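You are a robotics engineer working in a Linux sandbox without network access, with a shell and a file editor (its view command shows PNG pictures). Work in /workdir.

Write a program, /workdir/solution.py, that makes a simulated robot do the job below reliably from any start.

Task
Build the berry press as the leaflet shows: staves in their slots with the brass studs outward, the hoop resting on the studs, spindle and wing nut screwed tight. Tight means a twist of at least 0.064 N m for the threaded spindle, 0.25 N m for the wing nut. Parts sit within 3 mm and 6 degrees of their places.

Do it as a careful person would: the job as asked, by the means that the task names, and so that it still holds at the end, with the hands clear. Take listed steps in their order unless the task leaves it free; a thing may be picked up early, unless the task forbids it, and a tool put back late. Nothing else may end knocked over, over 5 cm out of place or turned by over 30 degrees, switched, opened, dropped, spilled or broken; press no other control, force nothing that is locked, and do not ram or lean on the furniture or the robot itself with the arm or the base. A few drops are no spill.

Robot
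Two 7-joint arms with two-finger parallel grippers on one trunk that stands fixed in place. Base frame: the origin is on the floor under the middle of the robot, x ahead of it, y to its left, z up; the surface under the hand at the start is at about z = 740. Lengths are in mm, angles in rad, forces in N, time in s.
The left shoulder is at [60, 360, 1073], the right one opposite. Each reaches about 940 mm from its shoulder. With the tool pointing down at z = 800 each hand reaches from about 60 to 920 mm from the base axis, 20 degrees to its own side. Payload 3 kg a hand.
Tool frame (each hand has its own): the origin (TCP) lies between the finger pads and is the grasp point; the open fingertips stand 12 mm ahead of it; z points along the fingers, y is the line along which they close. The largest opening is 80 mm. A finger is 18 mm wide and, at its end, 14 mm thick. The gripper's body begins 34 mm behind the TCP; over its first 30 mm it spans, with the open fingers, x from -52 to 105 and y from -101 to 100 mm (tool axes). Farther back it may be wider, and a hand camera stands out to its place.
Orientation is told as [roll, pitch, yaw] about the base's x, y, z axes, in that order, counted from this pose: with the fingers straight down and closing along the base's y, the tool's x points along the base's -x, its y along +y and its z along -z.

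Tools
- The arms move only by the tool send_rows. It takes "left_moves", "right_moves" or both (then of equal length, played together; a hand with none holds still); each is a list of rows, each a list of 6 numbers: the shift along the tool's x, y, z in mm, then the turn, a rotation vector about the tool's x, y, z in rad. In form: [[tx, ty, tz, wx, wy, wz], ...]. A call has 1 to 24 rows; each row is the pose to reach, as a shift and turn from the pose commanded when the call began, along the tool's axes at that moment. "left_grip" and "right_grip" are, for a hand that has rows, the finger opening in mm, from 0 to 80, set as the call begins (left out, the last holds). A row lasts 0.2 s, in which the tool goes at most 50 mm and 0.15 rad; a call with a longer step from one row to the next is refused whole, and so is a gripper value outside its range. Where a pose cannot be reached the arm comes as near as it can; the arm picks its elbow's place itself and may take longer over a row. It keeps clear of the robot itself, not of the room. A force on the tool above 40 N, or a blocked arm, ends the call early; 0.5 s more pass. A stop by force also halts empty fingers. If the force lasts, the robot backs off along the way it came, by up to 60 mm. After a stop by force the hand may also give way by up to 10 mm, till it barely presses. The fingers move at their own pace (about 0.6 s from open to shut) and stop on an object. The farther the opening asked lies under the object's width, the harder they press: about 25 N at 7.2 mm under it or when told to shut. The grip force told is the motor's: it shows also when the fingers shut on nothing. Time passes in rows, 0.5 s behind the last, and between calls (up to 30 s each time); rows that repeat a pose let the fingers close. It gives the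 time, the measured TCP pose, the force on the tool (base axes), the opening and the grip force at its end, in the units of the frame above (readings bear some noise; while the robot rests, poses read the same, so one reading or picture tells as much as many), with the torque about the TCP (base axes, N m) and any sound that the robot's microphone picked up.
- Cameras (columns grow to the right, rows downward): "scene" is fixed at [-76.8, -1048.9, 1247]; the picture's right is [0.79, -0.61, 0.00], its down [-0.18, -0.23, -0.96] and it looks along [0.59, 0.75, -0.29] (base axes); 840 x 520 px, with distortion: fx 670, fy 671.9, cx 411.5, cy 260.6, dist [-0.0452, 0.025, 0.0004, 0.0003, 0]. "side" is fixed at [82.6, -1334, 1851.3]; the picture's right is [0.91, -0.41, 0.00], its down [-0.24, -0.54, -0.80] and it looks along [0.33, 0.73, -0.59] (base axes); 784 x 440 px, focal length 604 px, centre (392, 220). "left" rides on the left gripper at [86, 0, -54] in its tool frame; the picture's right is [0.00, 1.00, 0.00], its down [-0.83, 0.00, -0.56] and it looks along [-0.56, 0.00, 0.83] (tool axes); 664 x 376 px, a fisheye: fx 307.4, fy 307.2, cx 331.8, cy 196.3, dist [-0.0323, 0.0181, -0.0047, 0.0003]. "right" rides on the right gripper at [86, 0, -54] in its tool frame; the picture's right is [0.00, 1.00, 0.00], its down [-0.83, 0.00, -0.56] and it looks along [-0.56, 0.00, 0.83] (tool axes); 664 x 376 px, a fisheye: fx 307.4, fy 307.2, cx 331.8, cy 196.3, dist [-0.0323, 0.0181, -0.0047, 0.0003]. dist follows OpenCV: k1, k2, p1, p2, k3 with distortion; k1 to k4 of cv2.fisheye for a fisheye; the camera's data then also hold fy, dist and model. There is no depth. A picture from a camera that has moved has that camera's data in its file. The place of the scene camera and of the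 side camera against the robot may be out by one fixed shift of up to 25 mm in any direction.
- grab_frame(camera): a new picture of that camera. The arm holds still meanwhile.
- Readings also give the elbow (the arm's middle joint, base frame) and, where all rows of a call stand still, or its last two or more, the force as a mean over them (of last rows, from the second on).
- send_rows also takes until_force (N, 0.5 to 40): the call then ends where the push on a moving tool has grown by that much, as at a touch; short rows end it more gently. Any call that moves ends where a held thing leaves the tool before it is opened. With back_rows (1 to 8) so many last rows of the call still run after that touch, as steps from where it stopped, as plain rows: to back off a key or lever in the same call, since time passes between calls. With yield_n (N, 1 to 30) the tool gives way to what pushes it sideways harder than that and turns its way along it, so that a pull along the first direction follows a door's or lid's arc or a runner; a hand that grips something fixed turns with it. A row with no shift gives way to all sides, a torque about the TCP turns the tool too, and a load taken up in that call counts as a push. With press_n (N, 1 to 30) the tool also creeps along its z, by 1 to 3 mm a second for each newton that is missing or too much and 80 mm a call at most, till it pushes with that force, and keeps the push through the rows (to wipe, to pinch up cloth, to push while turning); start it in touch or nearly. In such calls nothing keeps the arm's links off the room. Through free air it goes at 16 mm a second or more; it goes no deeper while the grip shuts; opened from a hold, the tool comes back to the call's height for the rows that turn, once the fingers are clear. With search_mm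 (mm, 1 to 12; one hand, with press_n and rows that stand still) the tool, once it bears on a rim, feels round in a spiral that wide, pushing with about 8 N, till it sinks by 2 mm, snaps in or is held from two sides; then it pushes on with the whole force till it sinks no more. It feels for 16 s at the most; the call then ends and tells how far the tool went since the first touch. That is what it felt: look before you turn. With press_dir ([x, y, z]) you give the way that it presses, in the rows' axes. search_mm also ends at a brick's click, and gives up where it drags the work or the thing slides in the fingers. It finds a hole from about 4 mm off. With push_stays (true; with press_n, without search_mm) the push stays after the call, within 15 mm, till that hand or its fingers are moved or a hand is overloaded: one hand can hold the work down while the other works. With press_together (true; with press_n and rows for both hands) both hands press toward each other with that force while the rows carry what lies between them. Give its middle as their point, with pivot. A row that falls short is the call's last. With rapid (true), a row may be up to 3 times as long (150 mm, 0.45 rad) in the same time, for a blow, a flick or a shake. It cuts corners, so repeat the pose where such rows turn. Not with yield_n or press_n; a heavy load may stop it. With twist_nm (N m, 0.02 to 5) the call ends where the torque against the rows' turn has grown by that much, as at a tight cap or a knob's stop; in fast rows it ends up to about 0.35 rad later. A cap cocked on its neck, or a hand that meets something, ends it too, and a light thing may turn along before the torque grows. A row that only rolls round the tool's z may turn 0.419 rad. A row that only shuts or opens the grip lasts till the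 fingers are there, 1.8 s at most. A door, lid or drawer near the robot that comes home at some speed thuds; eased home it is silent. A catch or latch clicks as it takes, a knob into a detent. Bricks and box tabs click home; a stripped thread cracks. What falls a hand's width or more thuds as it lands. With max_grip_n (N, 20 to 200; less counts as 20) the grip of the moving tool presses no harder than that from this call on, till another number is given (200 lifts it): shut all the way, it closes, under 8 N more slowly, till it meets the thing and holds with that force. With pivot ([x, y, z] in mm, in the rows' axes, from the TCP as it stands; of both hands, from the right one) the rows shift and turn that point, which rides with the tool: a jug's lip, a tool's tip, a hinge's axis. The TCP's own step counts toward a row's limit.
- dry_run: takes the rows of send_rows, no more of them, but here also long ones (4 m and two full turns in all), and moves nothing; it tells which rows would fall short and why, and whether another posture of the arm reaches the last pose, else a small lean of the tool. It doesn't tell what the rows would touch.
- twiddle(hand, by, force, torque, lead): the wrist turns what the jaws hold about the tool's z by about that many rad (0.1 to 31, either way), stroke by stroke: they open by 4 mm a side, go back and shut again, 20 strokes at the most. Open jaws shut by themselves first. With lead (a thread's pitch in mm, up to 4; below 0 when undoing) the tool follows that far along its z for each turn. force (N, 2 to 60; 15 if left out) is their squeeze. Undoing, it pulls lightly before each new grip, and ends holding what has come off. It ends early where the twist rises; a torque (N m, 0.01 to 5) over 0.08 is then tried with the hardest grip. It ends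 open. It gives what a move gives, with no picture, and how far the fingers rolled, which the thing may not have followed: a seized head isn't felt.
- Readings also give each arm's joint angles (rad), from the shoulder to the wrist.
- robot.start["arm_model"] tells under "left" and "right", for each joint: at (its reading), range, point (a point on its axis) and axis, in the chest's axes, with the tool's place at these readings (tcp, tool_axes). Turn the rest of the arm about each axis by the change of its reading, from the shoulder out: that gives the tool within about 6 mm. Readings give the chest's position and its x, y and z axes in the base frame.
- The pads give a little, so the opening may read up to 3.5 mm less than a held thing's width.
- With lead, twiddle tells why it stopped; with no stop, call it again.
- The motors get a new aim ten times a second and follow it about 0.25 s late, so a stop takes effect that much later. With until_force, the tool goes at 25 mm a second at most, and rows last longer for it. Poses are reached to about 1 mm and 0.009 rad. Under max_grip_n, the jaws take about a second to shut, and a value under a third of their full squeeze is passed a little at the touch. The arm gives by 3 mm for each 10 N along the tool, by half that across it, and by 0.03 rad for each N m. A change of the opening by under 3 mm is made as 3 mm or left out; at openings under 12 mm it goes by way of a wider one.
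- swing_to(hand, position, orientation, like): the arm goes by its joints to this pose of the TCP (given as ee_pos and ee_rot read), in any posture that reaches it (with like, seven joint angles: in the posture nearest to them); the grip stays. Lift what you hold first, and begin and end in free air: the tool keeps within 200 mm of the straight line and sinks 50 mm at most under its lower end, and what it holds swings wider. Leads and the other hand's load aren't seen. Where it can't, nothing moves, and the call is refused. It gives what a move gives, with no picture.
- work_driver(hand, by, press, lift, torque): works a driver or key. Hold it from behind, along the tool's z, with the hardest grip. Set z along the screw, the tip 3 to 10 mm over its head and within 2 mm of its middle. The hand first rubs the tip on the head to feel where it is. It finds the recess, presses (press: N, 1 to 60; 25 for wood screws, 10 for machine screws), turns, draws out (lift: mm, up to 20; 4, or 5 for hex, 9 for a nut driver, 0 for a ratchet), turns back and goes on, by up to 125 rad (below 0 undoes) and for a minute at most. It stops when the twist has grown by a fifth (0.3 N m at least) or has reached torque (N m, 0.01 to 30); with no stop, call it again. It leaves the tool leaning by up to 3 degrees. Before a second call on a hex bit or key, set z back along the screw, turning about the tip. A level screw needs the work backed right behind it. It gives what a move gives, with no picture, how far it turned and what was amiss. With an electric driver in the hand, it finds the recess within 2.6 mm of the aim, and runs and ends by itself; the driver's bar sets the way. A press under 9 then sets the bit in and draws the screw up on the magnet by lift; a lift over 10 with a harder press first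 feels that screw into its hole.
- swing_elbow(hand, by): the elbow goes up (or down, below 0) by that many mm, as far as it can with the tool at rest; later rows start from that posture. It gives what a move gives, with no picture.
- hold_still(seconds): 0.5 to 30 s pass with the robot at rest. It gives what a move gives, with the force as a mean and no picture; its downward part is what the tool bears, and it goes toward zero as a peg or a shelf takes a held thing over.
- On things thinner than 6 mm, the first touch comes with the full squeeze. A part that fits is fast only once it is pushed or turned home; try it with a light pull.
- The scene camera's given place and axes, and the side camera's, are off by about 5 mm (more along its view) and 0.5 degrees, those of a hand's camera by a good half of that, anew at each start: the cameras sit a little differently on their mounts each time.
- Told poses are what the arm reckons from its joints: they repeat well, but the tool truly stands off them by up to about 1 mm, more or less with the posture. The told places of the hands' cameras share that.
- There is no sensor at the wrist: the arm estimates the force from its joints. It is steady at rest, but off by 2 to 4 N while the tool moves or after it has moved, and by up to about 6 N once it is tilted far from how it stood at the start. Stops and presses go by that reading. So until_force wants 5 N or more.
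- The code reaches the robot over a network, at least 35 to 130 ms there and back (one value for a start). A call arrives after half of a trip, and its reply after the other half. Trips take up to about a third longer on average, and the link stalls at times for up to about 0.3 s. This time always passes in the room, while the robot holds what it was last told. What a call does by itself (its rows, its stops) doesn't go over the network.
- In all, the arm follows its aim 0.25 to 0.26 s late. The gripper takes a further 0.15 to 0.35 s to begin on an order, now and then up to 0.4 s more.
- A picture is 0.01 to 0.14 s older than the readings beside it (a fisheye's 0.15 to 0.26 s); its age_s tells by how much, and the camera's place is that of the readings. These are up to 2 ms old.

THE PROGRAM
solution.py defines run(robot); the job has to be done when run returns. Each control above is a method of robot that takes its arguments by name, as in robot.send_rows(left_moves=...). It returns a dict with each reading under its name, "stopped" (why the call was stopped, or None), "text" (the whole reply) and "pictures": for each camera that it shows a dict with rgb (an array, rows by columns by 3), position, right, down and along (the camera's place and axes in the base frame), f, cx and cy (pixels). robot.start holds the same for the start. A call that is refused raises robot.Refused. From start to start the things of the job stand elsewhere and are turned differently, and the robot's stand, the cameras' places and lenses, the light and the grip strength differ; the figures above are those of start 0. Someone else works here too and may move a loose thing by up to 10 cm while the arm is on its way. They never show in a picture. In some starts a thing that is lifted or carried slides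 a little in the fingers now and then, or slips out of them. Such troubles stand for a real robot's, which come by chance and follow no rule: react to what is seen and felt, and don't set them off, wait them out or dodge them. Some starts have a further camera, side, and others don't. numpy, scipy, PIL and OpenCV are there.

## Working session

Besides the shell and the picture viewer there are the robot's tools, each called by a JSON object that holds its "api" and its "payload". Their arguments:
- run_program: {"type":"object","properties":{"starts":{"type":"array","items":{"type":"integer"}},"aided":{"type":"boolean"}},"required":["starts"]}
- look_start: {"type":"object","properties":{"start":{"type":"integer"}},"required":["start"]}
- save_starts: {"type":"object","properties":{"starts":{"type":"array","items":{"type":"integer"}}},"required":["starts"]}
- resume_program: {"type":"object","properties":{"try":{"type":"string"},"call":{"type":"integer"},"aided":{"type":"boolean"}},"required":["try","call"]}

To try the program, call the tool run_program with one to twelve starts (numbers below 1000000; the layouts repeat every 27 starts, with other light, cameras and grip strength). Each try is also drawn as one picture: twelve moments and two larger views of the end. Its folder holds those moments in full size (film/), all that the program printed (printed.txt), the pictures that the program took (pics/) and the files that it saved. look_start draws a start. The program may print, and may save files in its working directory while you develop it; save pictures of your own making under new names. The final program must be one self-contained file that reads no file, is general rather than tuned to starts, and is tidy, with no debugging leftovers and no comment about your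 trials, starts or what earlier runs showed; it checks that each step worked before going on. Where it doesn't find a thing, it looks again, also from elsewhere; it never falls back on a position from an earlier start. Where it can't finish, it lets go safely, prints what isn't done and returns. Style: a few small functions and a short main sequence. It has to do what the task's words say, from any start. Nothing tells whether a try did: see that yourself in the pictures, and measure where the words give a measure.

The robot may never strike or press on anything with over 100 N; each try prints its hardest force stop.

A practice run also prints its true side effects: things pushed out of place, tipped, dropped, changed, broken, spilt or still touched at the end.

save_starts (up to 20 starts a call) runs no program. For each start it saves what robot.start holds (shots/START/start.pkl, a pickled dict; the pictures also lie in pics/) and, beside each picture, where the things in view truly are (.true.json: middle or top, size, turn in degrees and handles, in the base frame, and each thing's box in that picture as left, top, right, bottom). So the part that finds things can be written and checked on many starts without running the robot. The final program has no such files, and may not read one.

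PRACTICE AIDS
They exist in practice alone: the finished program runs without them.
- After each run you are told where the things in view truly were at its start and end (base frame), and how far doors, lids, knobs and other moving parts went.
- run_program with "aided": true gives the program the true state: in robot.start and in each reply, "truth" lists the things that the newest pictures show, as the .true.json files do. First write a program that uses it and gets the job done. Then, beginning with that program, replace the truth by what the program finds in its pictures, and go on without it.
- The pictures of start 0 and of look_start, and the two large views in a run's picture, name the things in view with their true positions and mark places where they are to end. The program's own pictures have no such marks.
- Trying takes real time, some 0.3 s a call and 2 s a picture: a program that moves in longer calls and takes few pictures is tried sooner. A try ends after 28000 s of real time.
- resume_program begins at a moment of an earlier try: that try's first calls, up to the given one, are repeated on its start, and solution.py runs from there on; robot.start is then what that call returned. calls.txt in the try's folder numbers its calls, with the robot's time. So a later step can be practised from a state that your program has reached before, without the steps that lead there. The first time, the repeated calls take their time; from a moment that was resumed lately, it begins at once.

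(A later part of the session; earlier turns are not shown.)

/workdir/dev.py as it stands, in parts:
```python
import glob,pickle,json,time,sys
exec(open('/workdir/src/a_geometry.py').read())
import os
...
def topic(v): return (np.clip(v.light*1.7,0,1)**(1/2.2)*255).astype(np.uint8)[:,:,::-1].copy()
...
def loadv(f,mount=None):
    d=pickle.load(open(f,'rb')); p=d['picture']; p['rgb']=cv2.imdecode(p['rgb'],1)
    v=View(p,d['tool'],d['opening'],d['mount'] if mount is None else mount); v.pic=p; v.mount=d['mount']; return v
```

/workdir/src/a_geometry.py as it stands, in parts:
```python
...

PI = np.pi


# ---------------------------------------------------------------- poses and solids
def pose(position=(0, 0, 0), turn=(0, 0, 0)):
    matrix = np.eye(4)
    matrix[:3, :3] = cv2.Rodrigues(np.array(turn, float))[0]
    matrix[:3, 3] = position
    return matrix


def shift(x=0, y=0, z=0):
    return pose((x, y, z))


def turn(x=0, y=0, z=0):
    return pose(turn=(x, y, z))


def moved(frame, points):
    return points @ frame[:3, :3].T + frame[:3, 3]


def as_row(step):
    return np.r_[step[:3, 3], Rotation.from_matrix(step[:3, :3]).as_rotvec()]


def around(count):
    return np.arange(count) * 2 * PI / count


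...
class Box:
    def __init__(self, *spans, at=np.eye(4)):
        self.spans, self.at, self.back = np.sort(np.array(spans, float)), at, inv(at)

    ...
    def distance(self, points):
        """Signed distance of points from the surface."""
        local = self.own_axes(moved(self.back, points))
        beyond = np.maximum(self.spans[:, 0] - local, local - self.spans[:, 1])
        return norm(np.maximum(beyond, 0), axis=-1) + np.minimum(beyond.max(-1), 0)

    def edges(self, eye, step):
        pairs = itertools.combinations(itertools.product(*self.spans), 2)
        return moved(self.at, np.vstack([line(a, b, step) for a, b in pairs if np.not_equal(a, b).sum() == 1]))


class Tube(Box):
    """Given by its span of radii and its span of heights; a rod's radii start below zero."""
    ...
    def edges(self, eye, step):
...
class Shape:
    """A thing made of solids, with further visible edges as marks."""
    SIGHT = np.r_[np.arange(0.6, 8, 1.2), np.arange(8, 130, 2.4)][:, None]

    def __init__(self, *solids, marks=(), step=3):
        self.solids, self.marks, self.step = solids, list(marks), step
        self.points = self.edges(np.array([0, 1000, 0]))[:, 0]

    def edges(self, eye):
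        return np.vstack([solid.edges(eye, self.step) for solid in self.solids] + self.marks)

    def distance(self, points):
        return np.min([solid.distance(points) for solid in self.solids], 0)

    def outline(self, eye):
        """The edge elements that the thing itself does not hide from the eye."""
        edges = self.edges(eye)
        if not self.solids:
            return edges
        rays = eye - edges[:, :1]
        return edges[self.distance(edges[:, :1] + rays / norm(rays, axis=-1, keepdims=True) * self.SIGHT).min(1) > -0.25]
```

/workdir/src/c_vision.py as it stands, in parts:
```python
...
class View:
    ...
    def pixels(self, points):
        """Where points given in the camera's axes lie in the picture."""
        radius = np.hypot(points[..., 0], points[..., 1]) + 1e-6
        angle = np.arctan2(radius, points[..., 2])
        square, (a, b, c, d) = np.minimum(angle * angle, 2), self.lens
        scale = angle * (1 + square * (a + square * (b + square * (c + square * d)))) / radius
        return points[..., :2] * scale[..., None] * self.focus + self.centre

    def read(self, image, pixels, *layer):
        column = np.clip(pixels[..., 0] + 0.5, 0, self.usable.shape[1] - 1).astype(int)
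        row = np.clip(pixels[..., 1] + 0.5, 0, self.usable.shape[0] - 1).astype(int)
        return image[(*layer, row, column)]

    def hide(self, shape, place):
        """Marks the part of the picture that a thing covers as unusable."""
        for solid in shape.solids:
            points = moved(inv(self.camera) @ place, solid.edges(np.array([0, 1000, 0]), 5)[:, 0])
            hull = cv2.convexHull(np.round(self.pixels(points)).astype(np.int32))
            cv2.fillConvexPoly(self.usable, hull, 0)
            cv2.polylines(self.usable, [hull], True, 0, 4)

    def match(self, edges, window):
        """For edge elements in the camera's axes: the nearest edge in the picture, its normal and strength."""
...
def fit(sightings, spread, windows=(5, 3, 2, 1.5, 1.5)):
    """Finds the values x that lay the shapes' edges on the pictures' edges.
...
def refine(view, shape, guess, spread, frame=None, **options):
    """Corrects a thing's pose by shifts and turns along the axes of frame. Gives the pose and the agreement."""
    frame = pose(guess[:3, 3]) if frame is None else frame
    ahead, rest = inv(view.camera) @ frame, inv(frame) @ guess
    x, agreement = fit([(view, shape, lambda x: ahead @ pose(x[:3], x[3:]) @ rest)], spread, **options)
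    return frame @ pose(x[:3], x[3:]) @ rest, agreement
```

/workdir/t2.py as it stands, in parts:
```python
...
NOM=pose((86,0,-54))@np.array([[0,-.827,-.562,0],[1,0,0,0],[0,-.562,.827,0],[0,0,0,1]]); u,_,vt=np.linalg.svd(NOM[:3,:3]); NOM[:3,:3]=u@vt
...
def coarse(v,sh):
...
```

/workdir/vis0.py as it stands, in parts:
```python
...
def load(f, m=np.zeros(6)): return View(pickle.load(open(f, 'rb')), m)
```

View /workdir/v/a.png

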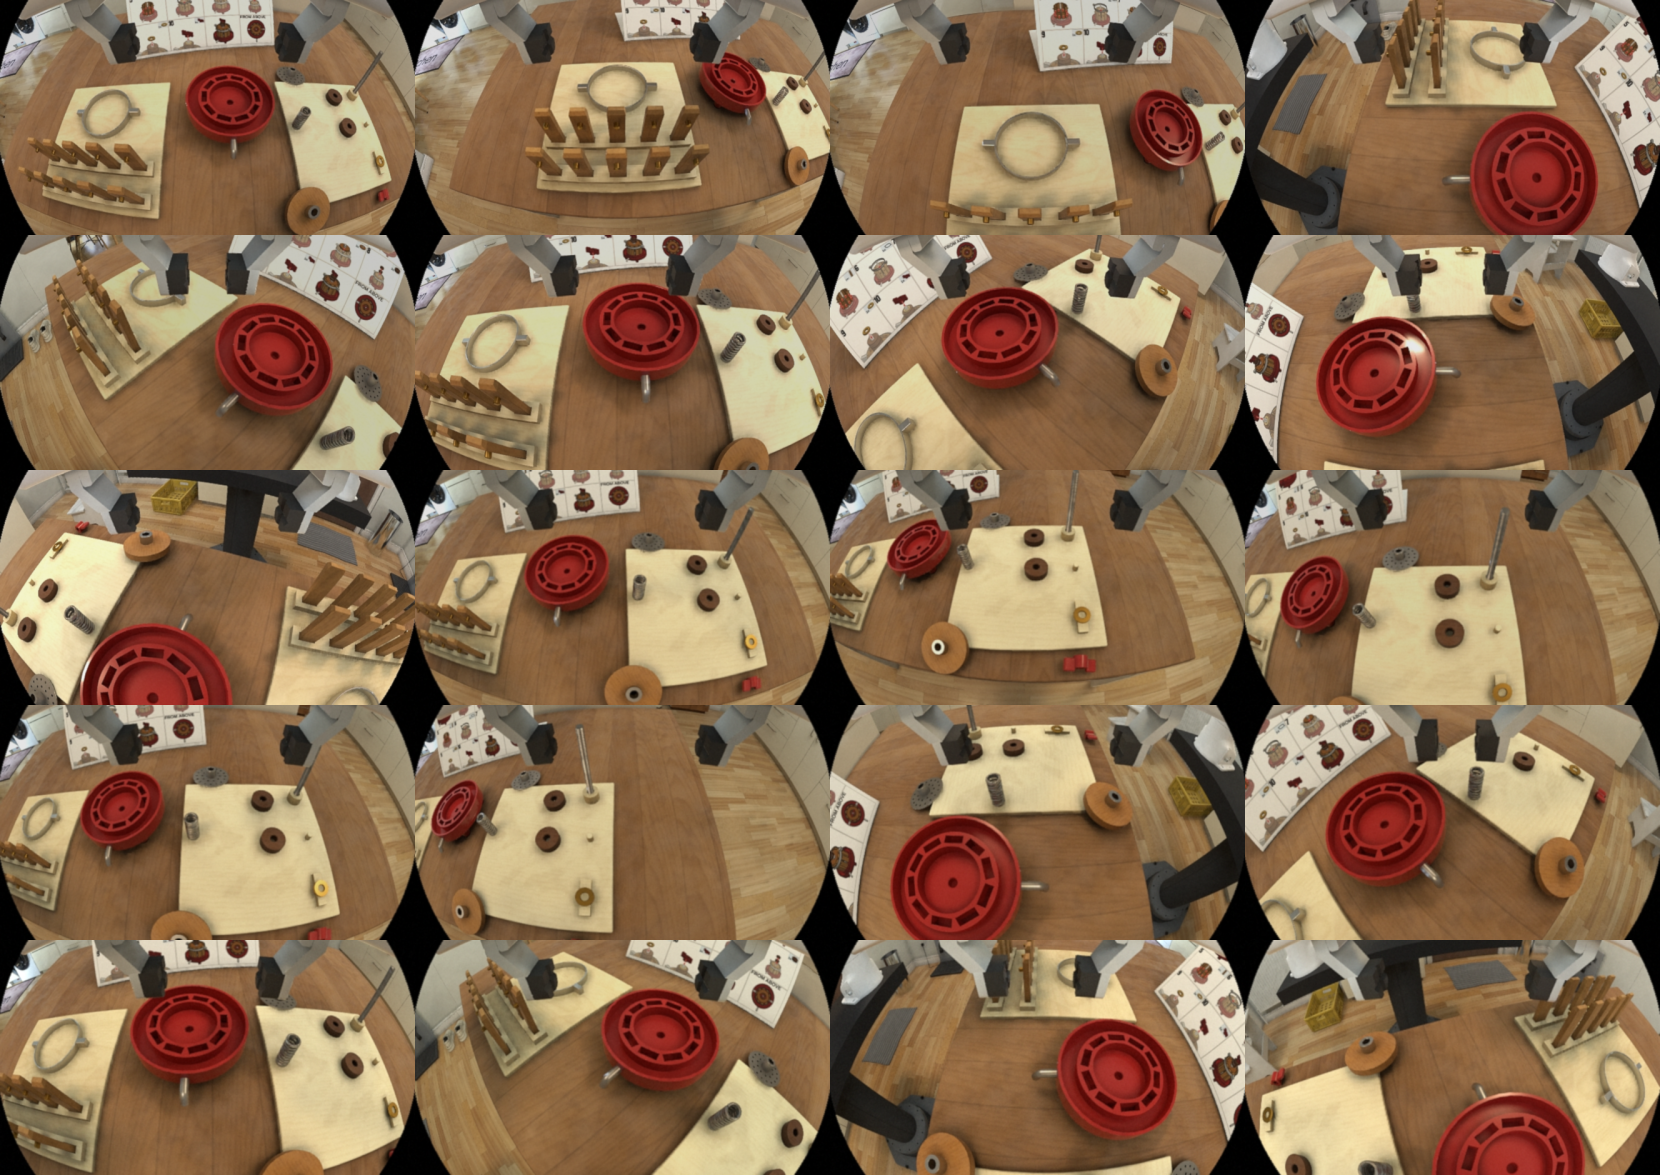

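```bash
cd /workdir; python3 - <<'E'
s=open('src/a_geometry.py').read()
s=s.replace('''    """A thing made of solids, with further visible edges as marks."""
''','''    """A thing made of solids; marks are further edges, and blunt solids show none of their own."""
''').replace('''    def __init__(self, *solids, marks=(), step=3):
        self.solids, self.marks, self.step = solids, list(marks), step
''','''    def __init__(self, *sharp, blunt=(), marks=(), step=3):
        self.sharp, self.solids, self.marks, self.step = sharp, [*sharp, *blunt], list(marks), step
''').replace("for solid in self.solids] + self.marks)","for solid in self.sharp] + self.marks)")
s=s.replace('''        self.points = self.edges(np.array([0, 1000, 0]))[:, 0]
''','''        self.points = np.vstack([solid.edges(AFAR, 5)[:, 0] for solid in self.solids] or [np.zeros((0, 3))])
''').replace("PI = np.pi\n","PI = np.pi\nAFAR = np.array([0, 1000, 0])\n")
open('src/a_geometry.py','w').write(s)
s=open('src/c_vision.py').read()
s=s.replace("np.array([0, 1000, 0])","AFAR")
open('src/c_vision.py','w').write(s)
E
cat > t4.py <<'E'
from dev import *
from t2 import NOM,coarse
from scipy.linalg import block_diag
def fingers(w):
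    return Shape(blunt=[b for s in (1,-1) for b in (Box((-9,9),(s*w/2,s*(w/2+14)),(-9,10)),Box((-10,10),(s*(w/2+7),s*(w/2+17)),(-15,-6)),Box((-11,11),(s*(w/2+8),s*(w/2+27)),(-40,-15)))])
def seg(C,ns):
    C=np.array(C,float); return np.vstack([a+((np.arange(n)[:,None]+[1,1.01])/(n+1))[...,None]*(b-a) for a,b,n in zip(C,C[1:],ns)])
def pads(w,g):
    xf,xb,y1,y2,z0,z1,y3,zb,xt=g
    return np.vstack([seg([(xf,s*(w/2+2),z1),(xf,s*(w/2+y1),z1),(xt,s*(w/2+y2),z0),(xb,s*(w/2+y3),zb),(xb,s*(w/2+2),zb)],(6,13,12,5)) for s in (1,-1)])
def circ(r,z,n):
    a=around(n)[:,None]+[0,.01]; return np.stack([r*np.cos(a),r*np.sin(a),a*0+z],-1)
def pan(g):
    R,Ri,Ro,ri,h,a,b,w,rh,fl=g
    S=seg([(a,-w,h),(b,-w,h),(b,w,h),(a,w,h),(a,-w,h)],(2,5,2,5))
    return np.vstack([circ(R,54,100),circ(Ri,54,100),circ(Ro,h,80),circ(ri,h,60),circ(rh,fl,12)]+[moved(turn(z=np.radians(18+36*k)),S) for k in range(10)])
GP=np.array([85.7,81.8,61.8,41.4,52.2,45.5,56.4,13,6.4,33.3]); GF=np.array([8.15,-8.15,9.35,9.5,-4.3,9.9,7.6,-6,8.15])
PANS=Shape(blunt=[Tube((81.8,85.7),(20,54)),Tube((41.4,61.8),(20,52.2))],marks=[pan(GP)])
F=pose((86,0,-54))
def truth(s):
    T={}
    for f in glob.glob(f'shots/{s%27}/pics/*.true.json'):
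        for t in json.load(open(f))['things']: T[(t['name'],tuple(t['centre']))]=t
    return list(T.values())
def pantruth(s):
    t=[t for t in truth(s) if 'pan' in t['name']][0]; a=np.radians(t['yaw']-90)
    return shift(*t['centre'][:2],740)@turn(z=a)@shift(-15.5)
RUNS={55:'runs/015_start55',**{s:f'runs/016_start{s}' for s in (57,60,61,70,73)}}
if __name__=='__main__':
  sets=[]
  for s,d in RUNS.items():
    for first in (4,15):
        V=[loadv(d+'/view%03d.pkl'%i,NOM) for i in range(first,first+6)]
        v=V[0]; dd,_=coarse(v,None)
        T,q=refine(v,Shape(marks=[pads(v.opening,GF)]),v.tool@pose(dd+[0,0,1]),[3,3,3,.005,.005,.005],frame=v.tool@F)
        mount=inv(inv(v.tool)@T)@NOM
        for v in V: v.camera=v.tool@mount; v.hide(fingers(v.opening),v.tool)
        P0=pantruth(s)
        P0,q2=refine(V[1],PANS,P0,[3,3,3,.01,.01,.05],windows=(8,6,4,3,2))
        P0=pose(P0[:3,3],(0,0,as_row(P0)[5]))
        mk=lambda v:(lambda x:inv(v.tool@mount@pose(x[:3],x[3:6]))@P0@pose(x[6:9],x[9:12]))
        x,q3=fit([(v,PANS,mk(v)) for v in V],[3,3,3,.005,.005,.005,3,3,3,.002,.002,.03])
        mount=mount@pose(x[:3],x[3:6]); P0=P0@pose(x[6:9],x[9:12])
        print(s,first,'q',round(q,2),round(q2,2),round(q3,2),x[:3],x[3:6]*1e3,as_row(P0)[:3],x[9:11]*1e3,'told',as_row(inv(NOM)@V[0].mount)[:3],flush=True)
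        sets.append((s,first,mount,P0))
  pickle.dump(sets,open('/tmp/sets.pkl','wb'))
E
time python3 t4.py
```

```text
55 4 q 0.95 0.96 0.94 [ 0.234 -0.255 -1.186] [-3.798  0.825  1.163] [806.691  53.357 741.224] [ 0.343 -0.251] told [-0.4   -0.493 -0.698]
55 15 q 0.97 0.98 0.95 [-0.134 -0.703  0.022] [-1.586  2.411  1.155] [807.805  53.947 740.619] [ 1.261 -0.188] told [-0.2    0.573  0.062]
57 4 q 0.98 0.95 0.95 [-0.074 -0.771 -0.721] [-2.817  3.034  3.053] [854.919   5.472 740.407] [-0.152  0.378] told [ 0.5    0.337 -0.496]
57 15 q 0.96 0.95 0.95 [-0.04  -0.535 -1.334] [-2.576  1.37  -0.342] [855.637   6.014 741.086] [-0.033  2.493] told [-0.6   -0.883 -0.479]
60 4 q 0.94 0.91 0.9 [ 0.553 -0.327 -1.014] [-2.423 -0.867 -0.03 ] [856.023   0.476 740.188] [-0.122  1.005] told [-0.6    0.043 -0.971]
60 15 q 0.98 0.94 0.92 [-0.02  -0.932 -0.272] [-7.288  3.217  0.814] [856.545  -0.693 740.191] [0.171 0.037] told [1.1   0.715 0.727]
61 4 q 0.97 0.93 0.94 [ 0.047  0.16  -1.45 ] [-1.537  1.611 -0.779] [848.81  -36.702 741.376] [-0.224  0.265] told [-0.4   -0.05  -0.638]
61 15 q 0.97 0.93 0.93 [ 0.478 -0.278 -0.846] [ 3.597 -0.101  0.54 ] [848.582 -36.139 739.285] [-0.89   0.208] told [0.8   0.387 0.142]
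70 4 q 0.97 0.98 0.96 [ 0.561  0.076 -1.237] [ 1.057 -1.637  0.203] [813.275  -6.161 740.743] [-0.613  1.029] told [-0.873 -0.128 -1.054]
70 15 q 0.98 0.99 0.96 [ 0.342 -0.626 -0.414] [-1.231 -1.795  1.148] [813.012  -6.245 739.343] [0.79  0.612] told [0.3   0.883 0.479]
73 4 q 0.95 0.98 0.97 [ 0.538 -0.785 -1.297] [-6.576 -1.351  0.877] [805.258  35.495 740.119] [ 0.098 -0.277] told [-0.427 -0.291 -0.835]
73 15 q 0.97 0.98 0.93 [ 0.068  1.625 -3.322] [0.226 1.276 1.612] [805.791  34.268 743.852] [-1.832  0.985] told [0.131 1.203 0.734]
real	0m6.968s
user	0m6.989s
sys	0m0.148s
```

```bash
cd /workdir; cat > t5.py <<'E'
from t4 import *
sets=pickle.load(open('/tmp/sets.pkl','rb')); D=[]
for s,first,mount,P0 in sets:
    V=[loadv(RUNS[s]+'/view%03d.pkl'%i,mount) for i in range(first,first+6)]
    for v in V: v.hide(fingers(v.opening),v.tool)
    D.append(dict(V=V,x=np.r_[as_row(inv(NOM)@mount),as_row(P0)[:3],0,0,as_row(P0)[5],0,0]))
G=np.r_[GF,GP]; nG=len(G)
def places(x,v):
    C=inv(NOM@pose(x[:3],x[3:6])); return C@shift(x[12],x[13]), C@inv(v.tool)@pose(x[6:9],(x[9],x[10],0))@turn(z=x[11])
for win in (4,3,2,1.5,1.5,1.5):
    for d in D:
        d['o']=[]
        for v in d['V']:
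            A,B=places(d['x'],v); E=moved(B,pan(G[9:])); 
            eye=inv(B)[:3,3]; Ep=pan(G[9:]); rays=eye-Ep[:,:1]; ok=PANS.distance(Ep[:,:1]+rays/norm(rays,axis=-1,keepdims=True)*Shape.SIGHT).min(1)>-.6
            o2=list(v.match(E,win)); o2[2]=o2[2]*ok*v.read(v.usable,v.pixels(E[:,0]))
            d['o'].append((v.match(moved(A,pads(v.opening,G[:9])),win),o2))
    for it in range(3):
        n=nG+14*len(D); H=np.zeros((n,n)); b=np.zeros(n); RF=[];RP=[]
        for k,d in enumerate(D):
            def res(a,split=False):
                g,x=a[:nG],a[nG:]; out=[]; Pn=pan(g[9:])[:,0]
                for v,(o1,o2) in zip(d['V'],d['o']):
                    A,B=places(x,v)
                    out+=[((v.pixels(moved(A,pads(v.opening,g[:9])[:,0]))-o1[0])*o1[1]).sum(1),((v.pixels(moved(B,Pn))-o2[0])*o2[1]).sum(1)]
                if split: return out
                return np.concatenate(out+[x[:3]/3,x[3:6]/.005,[(x[8]-740)/.5],x[9:11]/.002,x[12:14]/.5])
            a=np.r_[G,d['x']]; r=res(a); J=np.array([(res(a+e)-r)/1e-5 for e in 1e-5*np.eye(len(a))])
            w=np.concatenate([np.r_[o1[2]*.3,o2[2]*.15] for o1,o2 in d['o']]); w=np.r_[w/(1+(4*r[:len(w)]/win)**2)/.3**2,np.ones(11)]
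            idx=np.r_[:nG,nG+14*k:nG+14*k+14]; H[np.ix_(idx,idx)]+=(J*w)@J.T; b[idx]+=(J*w)@r
            o=res(a,True); RF+=o[0::2]; RP+=[x[o2[2]>.3] for x,(o1,o2) in zip(o[1::2],d['o'])]
        H[range(nG),range(nG)]+=.5
        st=-np.linalg.solve(H,b); G=G+st[:nG]
        for k,d in enumerate(D): d['x']=d['x']+st[nG+14*k:nG+14*k+14]
    print(G,np.median(abs(np.array(RF))),np.median(abs(np.concatenate(RP))),flush=True)
print(np.sqrt(np.diag(inv(H)))[:nG])
X=np.array([d['x'] for d in D]); X[:,[3,4,5,9,10]]*=1e3; print(np.round(X[:,[0,1,2,3,4,5,8,9,10,12,13]],2)); print(X.mean(0)); print(np.round(np.median(RF,0),2))
pickle.dump((G,[(s[0],s[1],NOM@pose(d['x'][:3],d['x'][3:6])) for s,d in zip(sets,D)]),open('/tmp/G.pkl','wb'))
E
time python3 t5.py
```

```text
[ 8.798 -6.411  9.605  9.125 -5.485  9.291  7.458 -7.269 10.066 86.07  82.281 62.159 41.745 52.164 45.734 56.7   13.125  6.63  33.35 ] 0.17456865923152487 0.14823516081917368
[ 8.891 -6.394  9.6    9.147 -5.596  9.135  7.468 -7.374 10.071 86.123 82.331 62.198 41.768 52.17  45.762 56.736 13.134  6.64  33.355] 0.1691076379402961 0.1484599472371468
[ 8.884 -6.454  9.574  9.19  -5.392  9.231  7.472 -7.228  9.913 86.058 82.269 62.15  41.735 52.179 45.726 56.696 13.124  6.634 33.362] 0.16445124011114737 0.14667274757095367
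[ 8.856 -6.536  9.553  9.219 -5.212  9.348  7.476 -7.069  9.785 85.985 82.196 62.097 41.701 52.184 45.687 56.649 13.115  6.625 33.381] 0.16267612541386456 0.1457348014909176
[ 8.842 -6.543  9.557  9.219 -5.228  9.335  7.478 -7.09   9.773 85.977 82.188 62.09  41.695 52.187 45.682 56.643 13.113  6.627 33.383] 0.16555835653512013 0.14515404490241438
[ 8.843 -6.53   9.56   9.22  -5.289  9.275  7.476 -7.156  9.781 85.986 82.197 62.097 41.7   52.187 45.687 56.648 13.115  6.624 33.383] 0.16374658374680334 0.1449870073469183
[0.268 0.279 0.034 0.031 0.519 0.519 0.042 0.519 0.267 0.226 0.216 0.163 0.11  0.02  0.121 0.149 0.038 0.038 0.086]
[[  1.01   1.26  -5.92  -3.71   2.26  -2.37 740.03   0.16  -0.14  -0.05   0.32]
 [ -0.16  -0.25  -1.16  -0.74   2.5   -4.   740.92   1.12  -0.48  -0.27   0.16]
 [  0.11   2.85  -1.37  -3.72   6.61  -2.96 740.01   0.08  -0.33   0.19   0.28]
 [ -0.34   0.06   0.46  -2.15   1.35  -3.38 740.12  -0.07  -2.27   0.28   0.16]
 [  0.75   0.72  -0.29  -1.49  -3.43  -7.52 739.35   0.13  -0.62   0.03   0.43]
 [ -0.03   2.52  -3.91  -7.4    8.43  -1.71 739.85  -0.15  -0.05  -0.19   0.34]
 [  2.58  -0.09  -0.75  -1.41   0.34  -2.98 739.98   0.16  -0.24  -0.07   0.3 ]
 [ -2.82   3.     3.97   3.96   2.36   1.11 739.13   0.67   0.06   0.12   0.43]
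 [  0.43  -0.21  -0.69   1.13  -5.01   1.45 739.82   0.47  -0.94  -0.     0.36]
 [ -2.62   1.99  -0.06  -1.25  -2.83   0.75 739.29  -0.86  -0.41  -0.06   0.07]
 [  0.71   0.68   1.16  -7.08  -1.67   4.02 739.    -0.08   0.54   0.29   0.35]
 [  2.12   2.13   2.12  -0.5    3.5   -1.72 742.51   1.92  -1.38  -0.26   0.22]]
[  0.145   1.22   -0.536  -2.03    1.201  -1.609 831.585   8.815 740.      0.296  -0.522   1.501   0.      0.286]
[-0.09 -0.05  0.03  0.11  0.13  0.03 -0.11 -0.02 -0.04  0.01  0.03  0.03  0.04  0.06  0.02  0.02 -0.03 -0.04 -0.1   1.26  0.09 -0.09 -0.15 -0.07 -0.01 -0.03  0.01  0.05
  0.09  0.14  0.11  0.15  0.07  0.02 -0.05 -0.06  0.1   0.09  0.04  0.02 -0.08 -0.06  0.15 -0.03 -0.03 -0.01 -0.04 -0.03 -0.06 -0.03 -0.01 -0.01 -0.06  0.02  0.03 -1.22
  0.36  0.49  0.42  0.39  0.29  0.15  0.11  0.03 -0.04 -0.06 -0.1  -0.07 -0.01  0.04  0.09  0.12]
real	0m18.072s
user	0m30.507s
sys	0m0.264s
```

```bash
cd /workdir; cat > t5.py <<'E'
from t4 import *
sets=pickle.load(open('/tmp/sets.pkl','rb')); D=[]
def pads(w,g):
    return np.vstack([seg(C*(1,s,1)+(0,s*w/2,0),(6,13,11,5)) for s,C in zip((1,-1),g.reshape(2,5,3))])
for s,first,mount,P0 in sets:
    V=[loadv(RUNS[s]+'/view%03d.pkl'%i,mount) for i in range(first,first+6)]
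    for v in V: v.hide(fingers(v.opening),v.tool)
    D.append(dict(V=V,x=np.r_[as_row(inv(NOM)@mount),as_row(P0)[:3],0,0,as_row(P0)[5],np.zeros(36)]))
C=np.array([(8.8,2,9.3),(8.8,9.55,9.3),(9.3,9.3,-5.8),(-6.5,7.5,-7.2),(-6.5,2,-7.2)])
GP=np.array([86,82.2,62.1,41.7,52.2,45.7,56.65,13.1,6.6,33.4])
G=np.r_[C.ravel(),C.ravel(),GP]; nG=len(G); G0=G.copy(); SG=np.r_[np.tile([.5,.01,.5,.5,1,.5,1,1,1,1,1,1,1,.01,1],2),.01,np.ones(9)]; nx=48
def places(x,v,i):
    C=inv(NOM@pose(x[:3],x[3:6])); e=x[12+6*i:18+6*i]; return C, C@pose(e[:3],e[3:])@inv(v.tool)@pose(x[6:9],(x[9],x[10],0))@turn(z=x[11])
for win in (3,2,1.5,1.5,1.5):
    for d in D:
        d['o']=[]
        for i,v in enumerate(d['V']):
            A,B=places(d['x'],v,i); E=moved(B,pan(G[30:])); 
            eye=inv(B)[:3,3]; Ep=pan(G[30:]); rays=eye-Ep[:,:1]; ok=PANS.distance(Ep[:,:1]+rays/norm(rays,axis=-1,keepdims=True)*Shape.SIGHT).min(1)>-.6
            o2=list(v.match(E,win)); o2[2]=o2[2]*ok*v.read(v.usable,v.pixels(E[:,0]))
            d['o'].append((v.match(moved(A,pads(v.opening,G[:30])),win),o2))
    for it in range(2):
        n=nG+nx*len(D); H=np.zeros((n,n)); b=np.zeros(n); RF=[];RP=[]
        for k,d in enumerate(D):
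            def res(a,split=False):
                g,x=a[:nG],a[nG:]; out=[]; Pn=pan(g[30:])[:,0]
                for i,(v,(o1,o2)) in enumerate(zip(d['V'],d['o'])):
                    A,B=places(x,v,i)
                    out+=[((v.pixels(moved(A,pads(v.opening,g[:30])[:,0]))-o1[0])*o1[1]).sum(1),((v.pixels(moved(B,Pn))-o2[0])*o2[1]).sum(1)]
                if split: return out
                return np.concatenate(out+[x[:3]/3,x[3:6]/.005,[(x[8]-740)/.5],x[9:11]/.001,x[12:]/np.tile([.2,.2,.2,.001,.001,.001],6)])
            a=np.r_[G,d['x']]; r=res(a); J=np.array([(res(a+e)-r)/1e-5 for e in 1e-5*np.eye(len(a))])
            w=np.concatenate([np.r_[o1[2]*.5,o2[2]*.3] for o1,o2 in d['o']]); w=np.r_[w/(1+(4*r[:len(w)]/win)**2)/.3**2,np.ones(45)]
            idx=np.r_[:nG,nG+nx*k:nG+nx*k+nx]; H[np.ix_(idx,idx)]+=(J*w)@J.T; b[idx]+=(J*w)@r
            o=res(a,True); RF+=o[0::2]; RP+=[x[o2[2]>.3] for x,(o1,o2) in zip(o[1::2],d['o'])]
        H[range(nG),range(nG)]+=1/SG**2; b[:nG]+=(G-G0)/SG**2
        st=-np.linalg.solve(H,b); G=G+st[:nG]
        for k,d in enumerate(D): d['x']=d['x']+st[nG+nx*k:nG+nx*k+nx]
    print(np.median(abs(np.array(RF))),np.median(abs(np.concatenate(RP))),flush=True)
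print(G[:30].reshape(2,15),G[30:])
X=np.array([d['x'] for d in D]); X[:,[3,4,5,9,10]]*=1e3; print(np.round(X[:,[0,1,2,3,4,5,8,9,10]],2)); print(X.mean(0)[:12]); print(np.round(np.median(RF,0),2))
print(X[:,12:].reshape(-1,6).std(0)*[1,1,1,1e3,1e3,1e3],X[:,12:].reshape(-1,6).mean(0))
pickle.dump((G,[(s[0],s[1],NOM@pose(d['x'][:3],d['x'][3:6])) for s,d in zip(sets,D)]),open('/tmp/G.pkl','wb'))
E
time python3 t5.py
```

```text
0.24218142723756217 0.1122247940764532
0.15347314294405814 0.10990675444001856
0.15075765560904625 0.10852883358004012
0.1544149601159951 0.10884291499858245
0.15112739243272827 0.10863042401124365
[[ 8.66   2.     9.254  8.879  9.792  9.199  9.663  9.547 -5.396 -6.681  7.731 -7.25  -6.804  2.    -7.048]
 [ 8.72   2.     9.225  8.872  9.292  9.259  9.794  8.956 -5.338 -6.624  7.215 -7.249 -7.011  2.    -6.928]] [86.    82.206 62.109 41.706 52.187 45.698 56.653 13.113  6.624 33.381]
[[  0.92   1.27  -6.04  -3.72   2.7   -2.03 740.01  -0.32  -0.53]
 [  0.15  -0.58  -1.33  -2.42   0.84  -3.1  741.02   1.02  -1.01]
 [  0.18   3.1   -1.37  -3.18   5.94  -2.51 740.1    0.07  -0.17]
 [ -0.14   0.45   0.48  -0.87   0.74  -2.82 740.07   0.2   -0.74]
 [  0.48   0.86  -0.37  -0.81  -2.42  -7.47 739.35  -0.15  -0.16]
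 [ -0.17   2.45  -4.1   -7.18   9.11  -1.47 739.74  -0.18  -0.69]
 [  2.56  -0.07  -0.88  -1.17   0.39  -2.52 739.93   0.21  -0.56]
 [ -3.06   3.17   3.94   4.16   3.31   1.43 739.24   0.17   0.03]
 [  0.35  -0.19  -0.76   0.91  -5.05   1.94 739.95   0.05  -0.56]
 [ -2.29   1.97  -0.17  -1.39  -3.86   1.38 739.35  -0.09  -0.16]
 [  0.61   1.1    1.18  -5.59  -1.42   4.42 739.01   0.47   0.69]
 [  2.07   1.48   2.54  -1.48   3.83  -2.75 741.87   1.54  -0.82]]
[  0.138   1.251  -0.573  -1.895   1.175  -1.292 831.595   8.758 739.97    0.248  -0.391   1.5  ]
[-0.03 -0.01  0.06  0.08  0.02 -0.08 -0.15  0.    0.03  0.06  0.04  0.03  0.04  0.04  0.04  0.01 -0.03 -0.03 -0.07  1.07 -0.1  -0.17 -0.13 -0.09 -0.05 -0.01  0.02  0.07
  0.13  0.11  0.02  0.01  0.02  0.04  0.06  0.    0.02  0.05  0.06 -0.02  0.04  0.19 -0.01 -0.01 -0.01 -0.02 -0.03 -0.04 -0.03 -0.02  0.01 -0.02  0.01  0.03 -1.15  0.37
  0.35  0.34  0.32  0.18  0.09  0.06 -0.03 -0.04 -0.12  0.02  0.04  0.    0.02 -0.  ]
[0.07  0.073 0.088 0.39  0.413 0.28 ] [ 0.001 -0.001  0.001  0.     0.    -0.   ]
real	0m21.916s
user	0m33.660s
sys	0m0.283s
```

```bash
cd /workdir
cp /tmp/G.pkl G.pkl
cat >> dev.py <<'E'
def truth(s):
    T={}
    for f in glob.glob(f'/workdir/shots/{s%27}/pics/*.true.json'):
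        for t in json.load(open(f))['things']: T[(t['name'],tuple(t['centre']))]=t
    return list(T.values())
RUNS={55:'runs/015_start55',**{s:f'runs/016_start{s}' for s in (57,60,61,70,73)}}
def refv(s,i):
    M={(a,b):m for a,b,m in pickle.load(open('/workdir/G.pkl','rb'))[1]}
    return loadv(RUNS[s]+'/view%03d.pkl'%i,M[(s,4 if i<10 else 15)])
def ortho(v,x0,x1,y0,y1,z,res=.5,grid=50):
    X,Y=np.meshgrid(np.arange(x1,x0,-res),np.arange(y1,y0,-res),indexing='ij'); P=np.stack([X,Y,X*0+z],-1)
    uv=v.pixels(moved(inv(v.camera),P)).astype(np.float32); im=cv2.remap(topic(v),uv,None,cv2.INTER_CUBIC)
    for x in range(x0//grid*grid,x1,grid):
        r=int((x1-x)/res); cv2.putText(im,str(x),(0,r),0,.45,(255,255,0),1)
        for y in range(y0//grid*grid,y1,grid): cv2.drawMarker(im,(int((y1-y)/res),r),(255,255,0),0,7)
    for y in range(y0//grid*grid,y1,grid): cv2.putText(im,str(y),(int((y1-y)/res),12),0,.45,(255,255,0),1)
    return im
E
python3 - <<'E'
from dev import *
a=ortho(refv(70,2),500,1100,-100,500,750,.75); b=ortho(refv(70,11),500,1100,-550,50,750,.75)
cv2.imwrite('v/a.png',np.hstack([a,b]))
E
```

```text
(no output)
```

View /workdir/v/a.png

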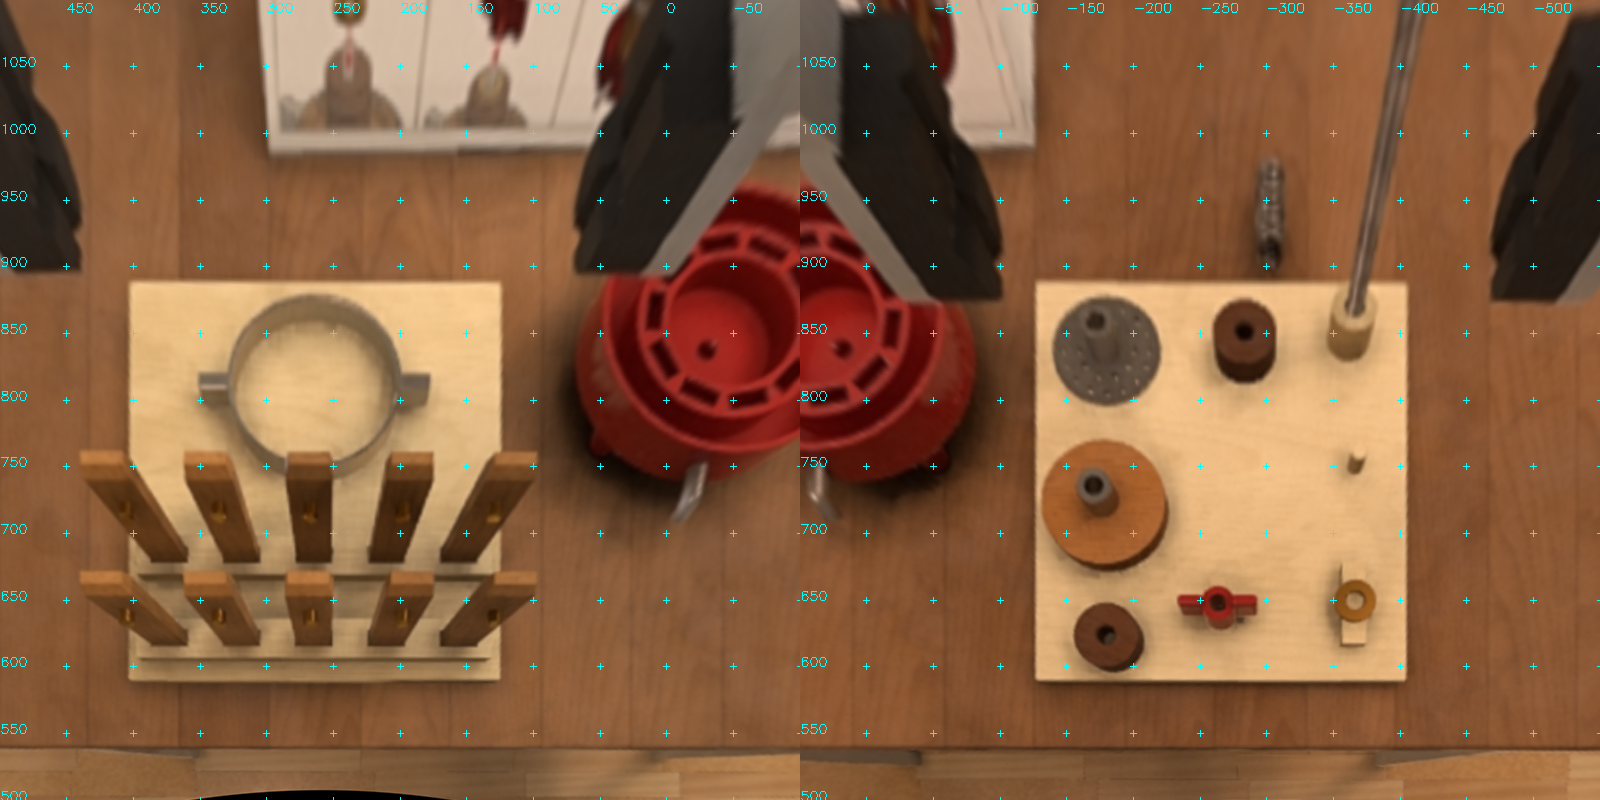

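```bash
cd /workdir
python3 - <<'E'
import cv2,numpy as np,glob
fs=[f for d in ('runs/016_start60','runs/016_start61','runs/016_start70') for f in sorted(glob.glob(d+'/film/*.png'))[3:11]]
ims=[cv2.resize(cv2.imread(f),(400,250),interpolation=cv2.INTER_AREA) for f in fs]
cv2.imwrite('v/a.png',np.vstack([np.hstack(ims[i:i+4]) for i in range(0,24,4)])); print(fs[:8])
E
```

```text
['runs/016_start60/film/03_24s.png', 'runs/016_start60/film/04_29s.png', 'runs/016_start60/film/05_39s.png', 'runs/016_start60/film/06_45s.png', 'runs/016_start60/film/07_51s.png', 'runs/016_start60/film/08_59s.png', 'runs/016_start60/film/09_71s.png', 'runs/016_start60/film/10_81s.png']
```

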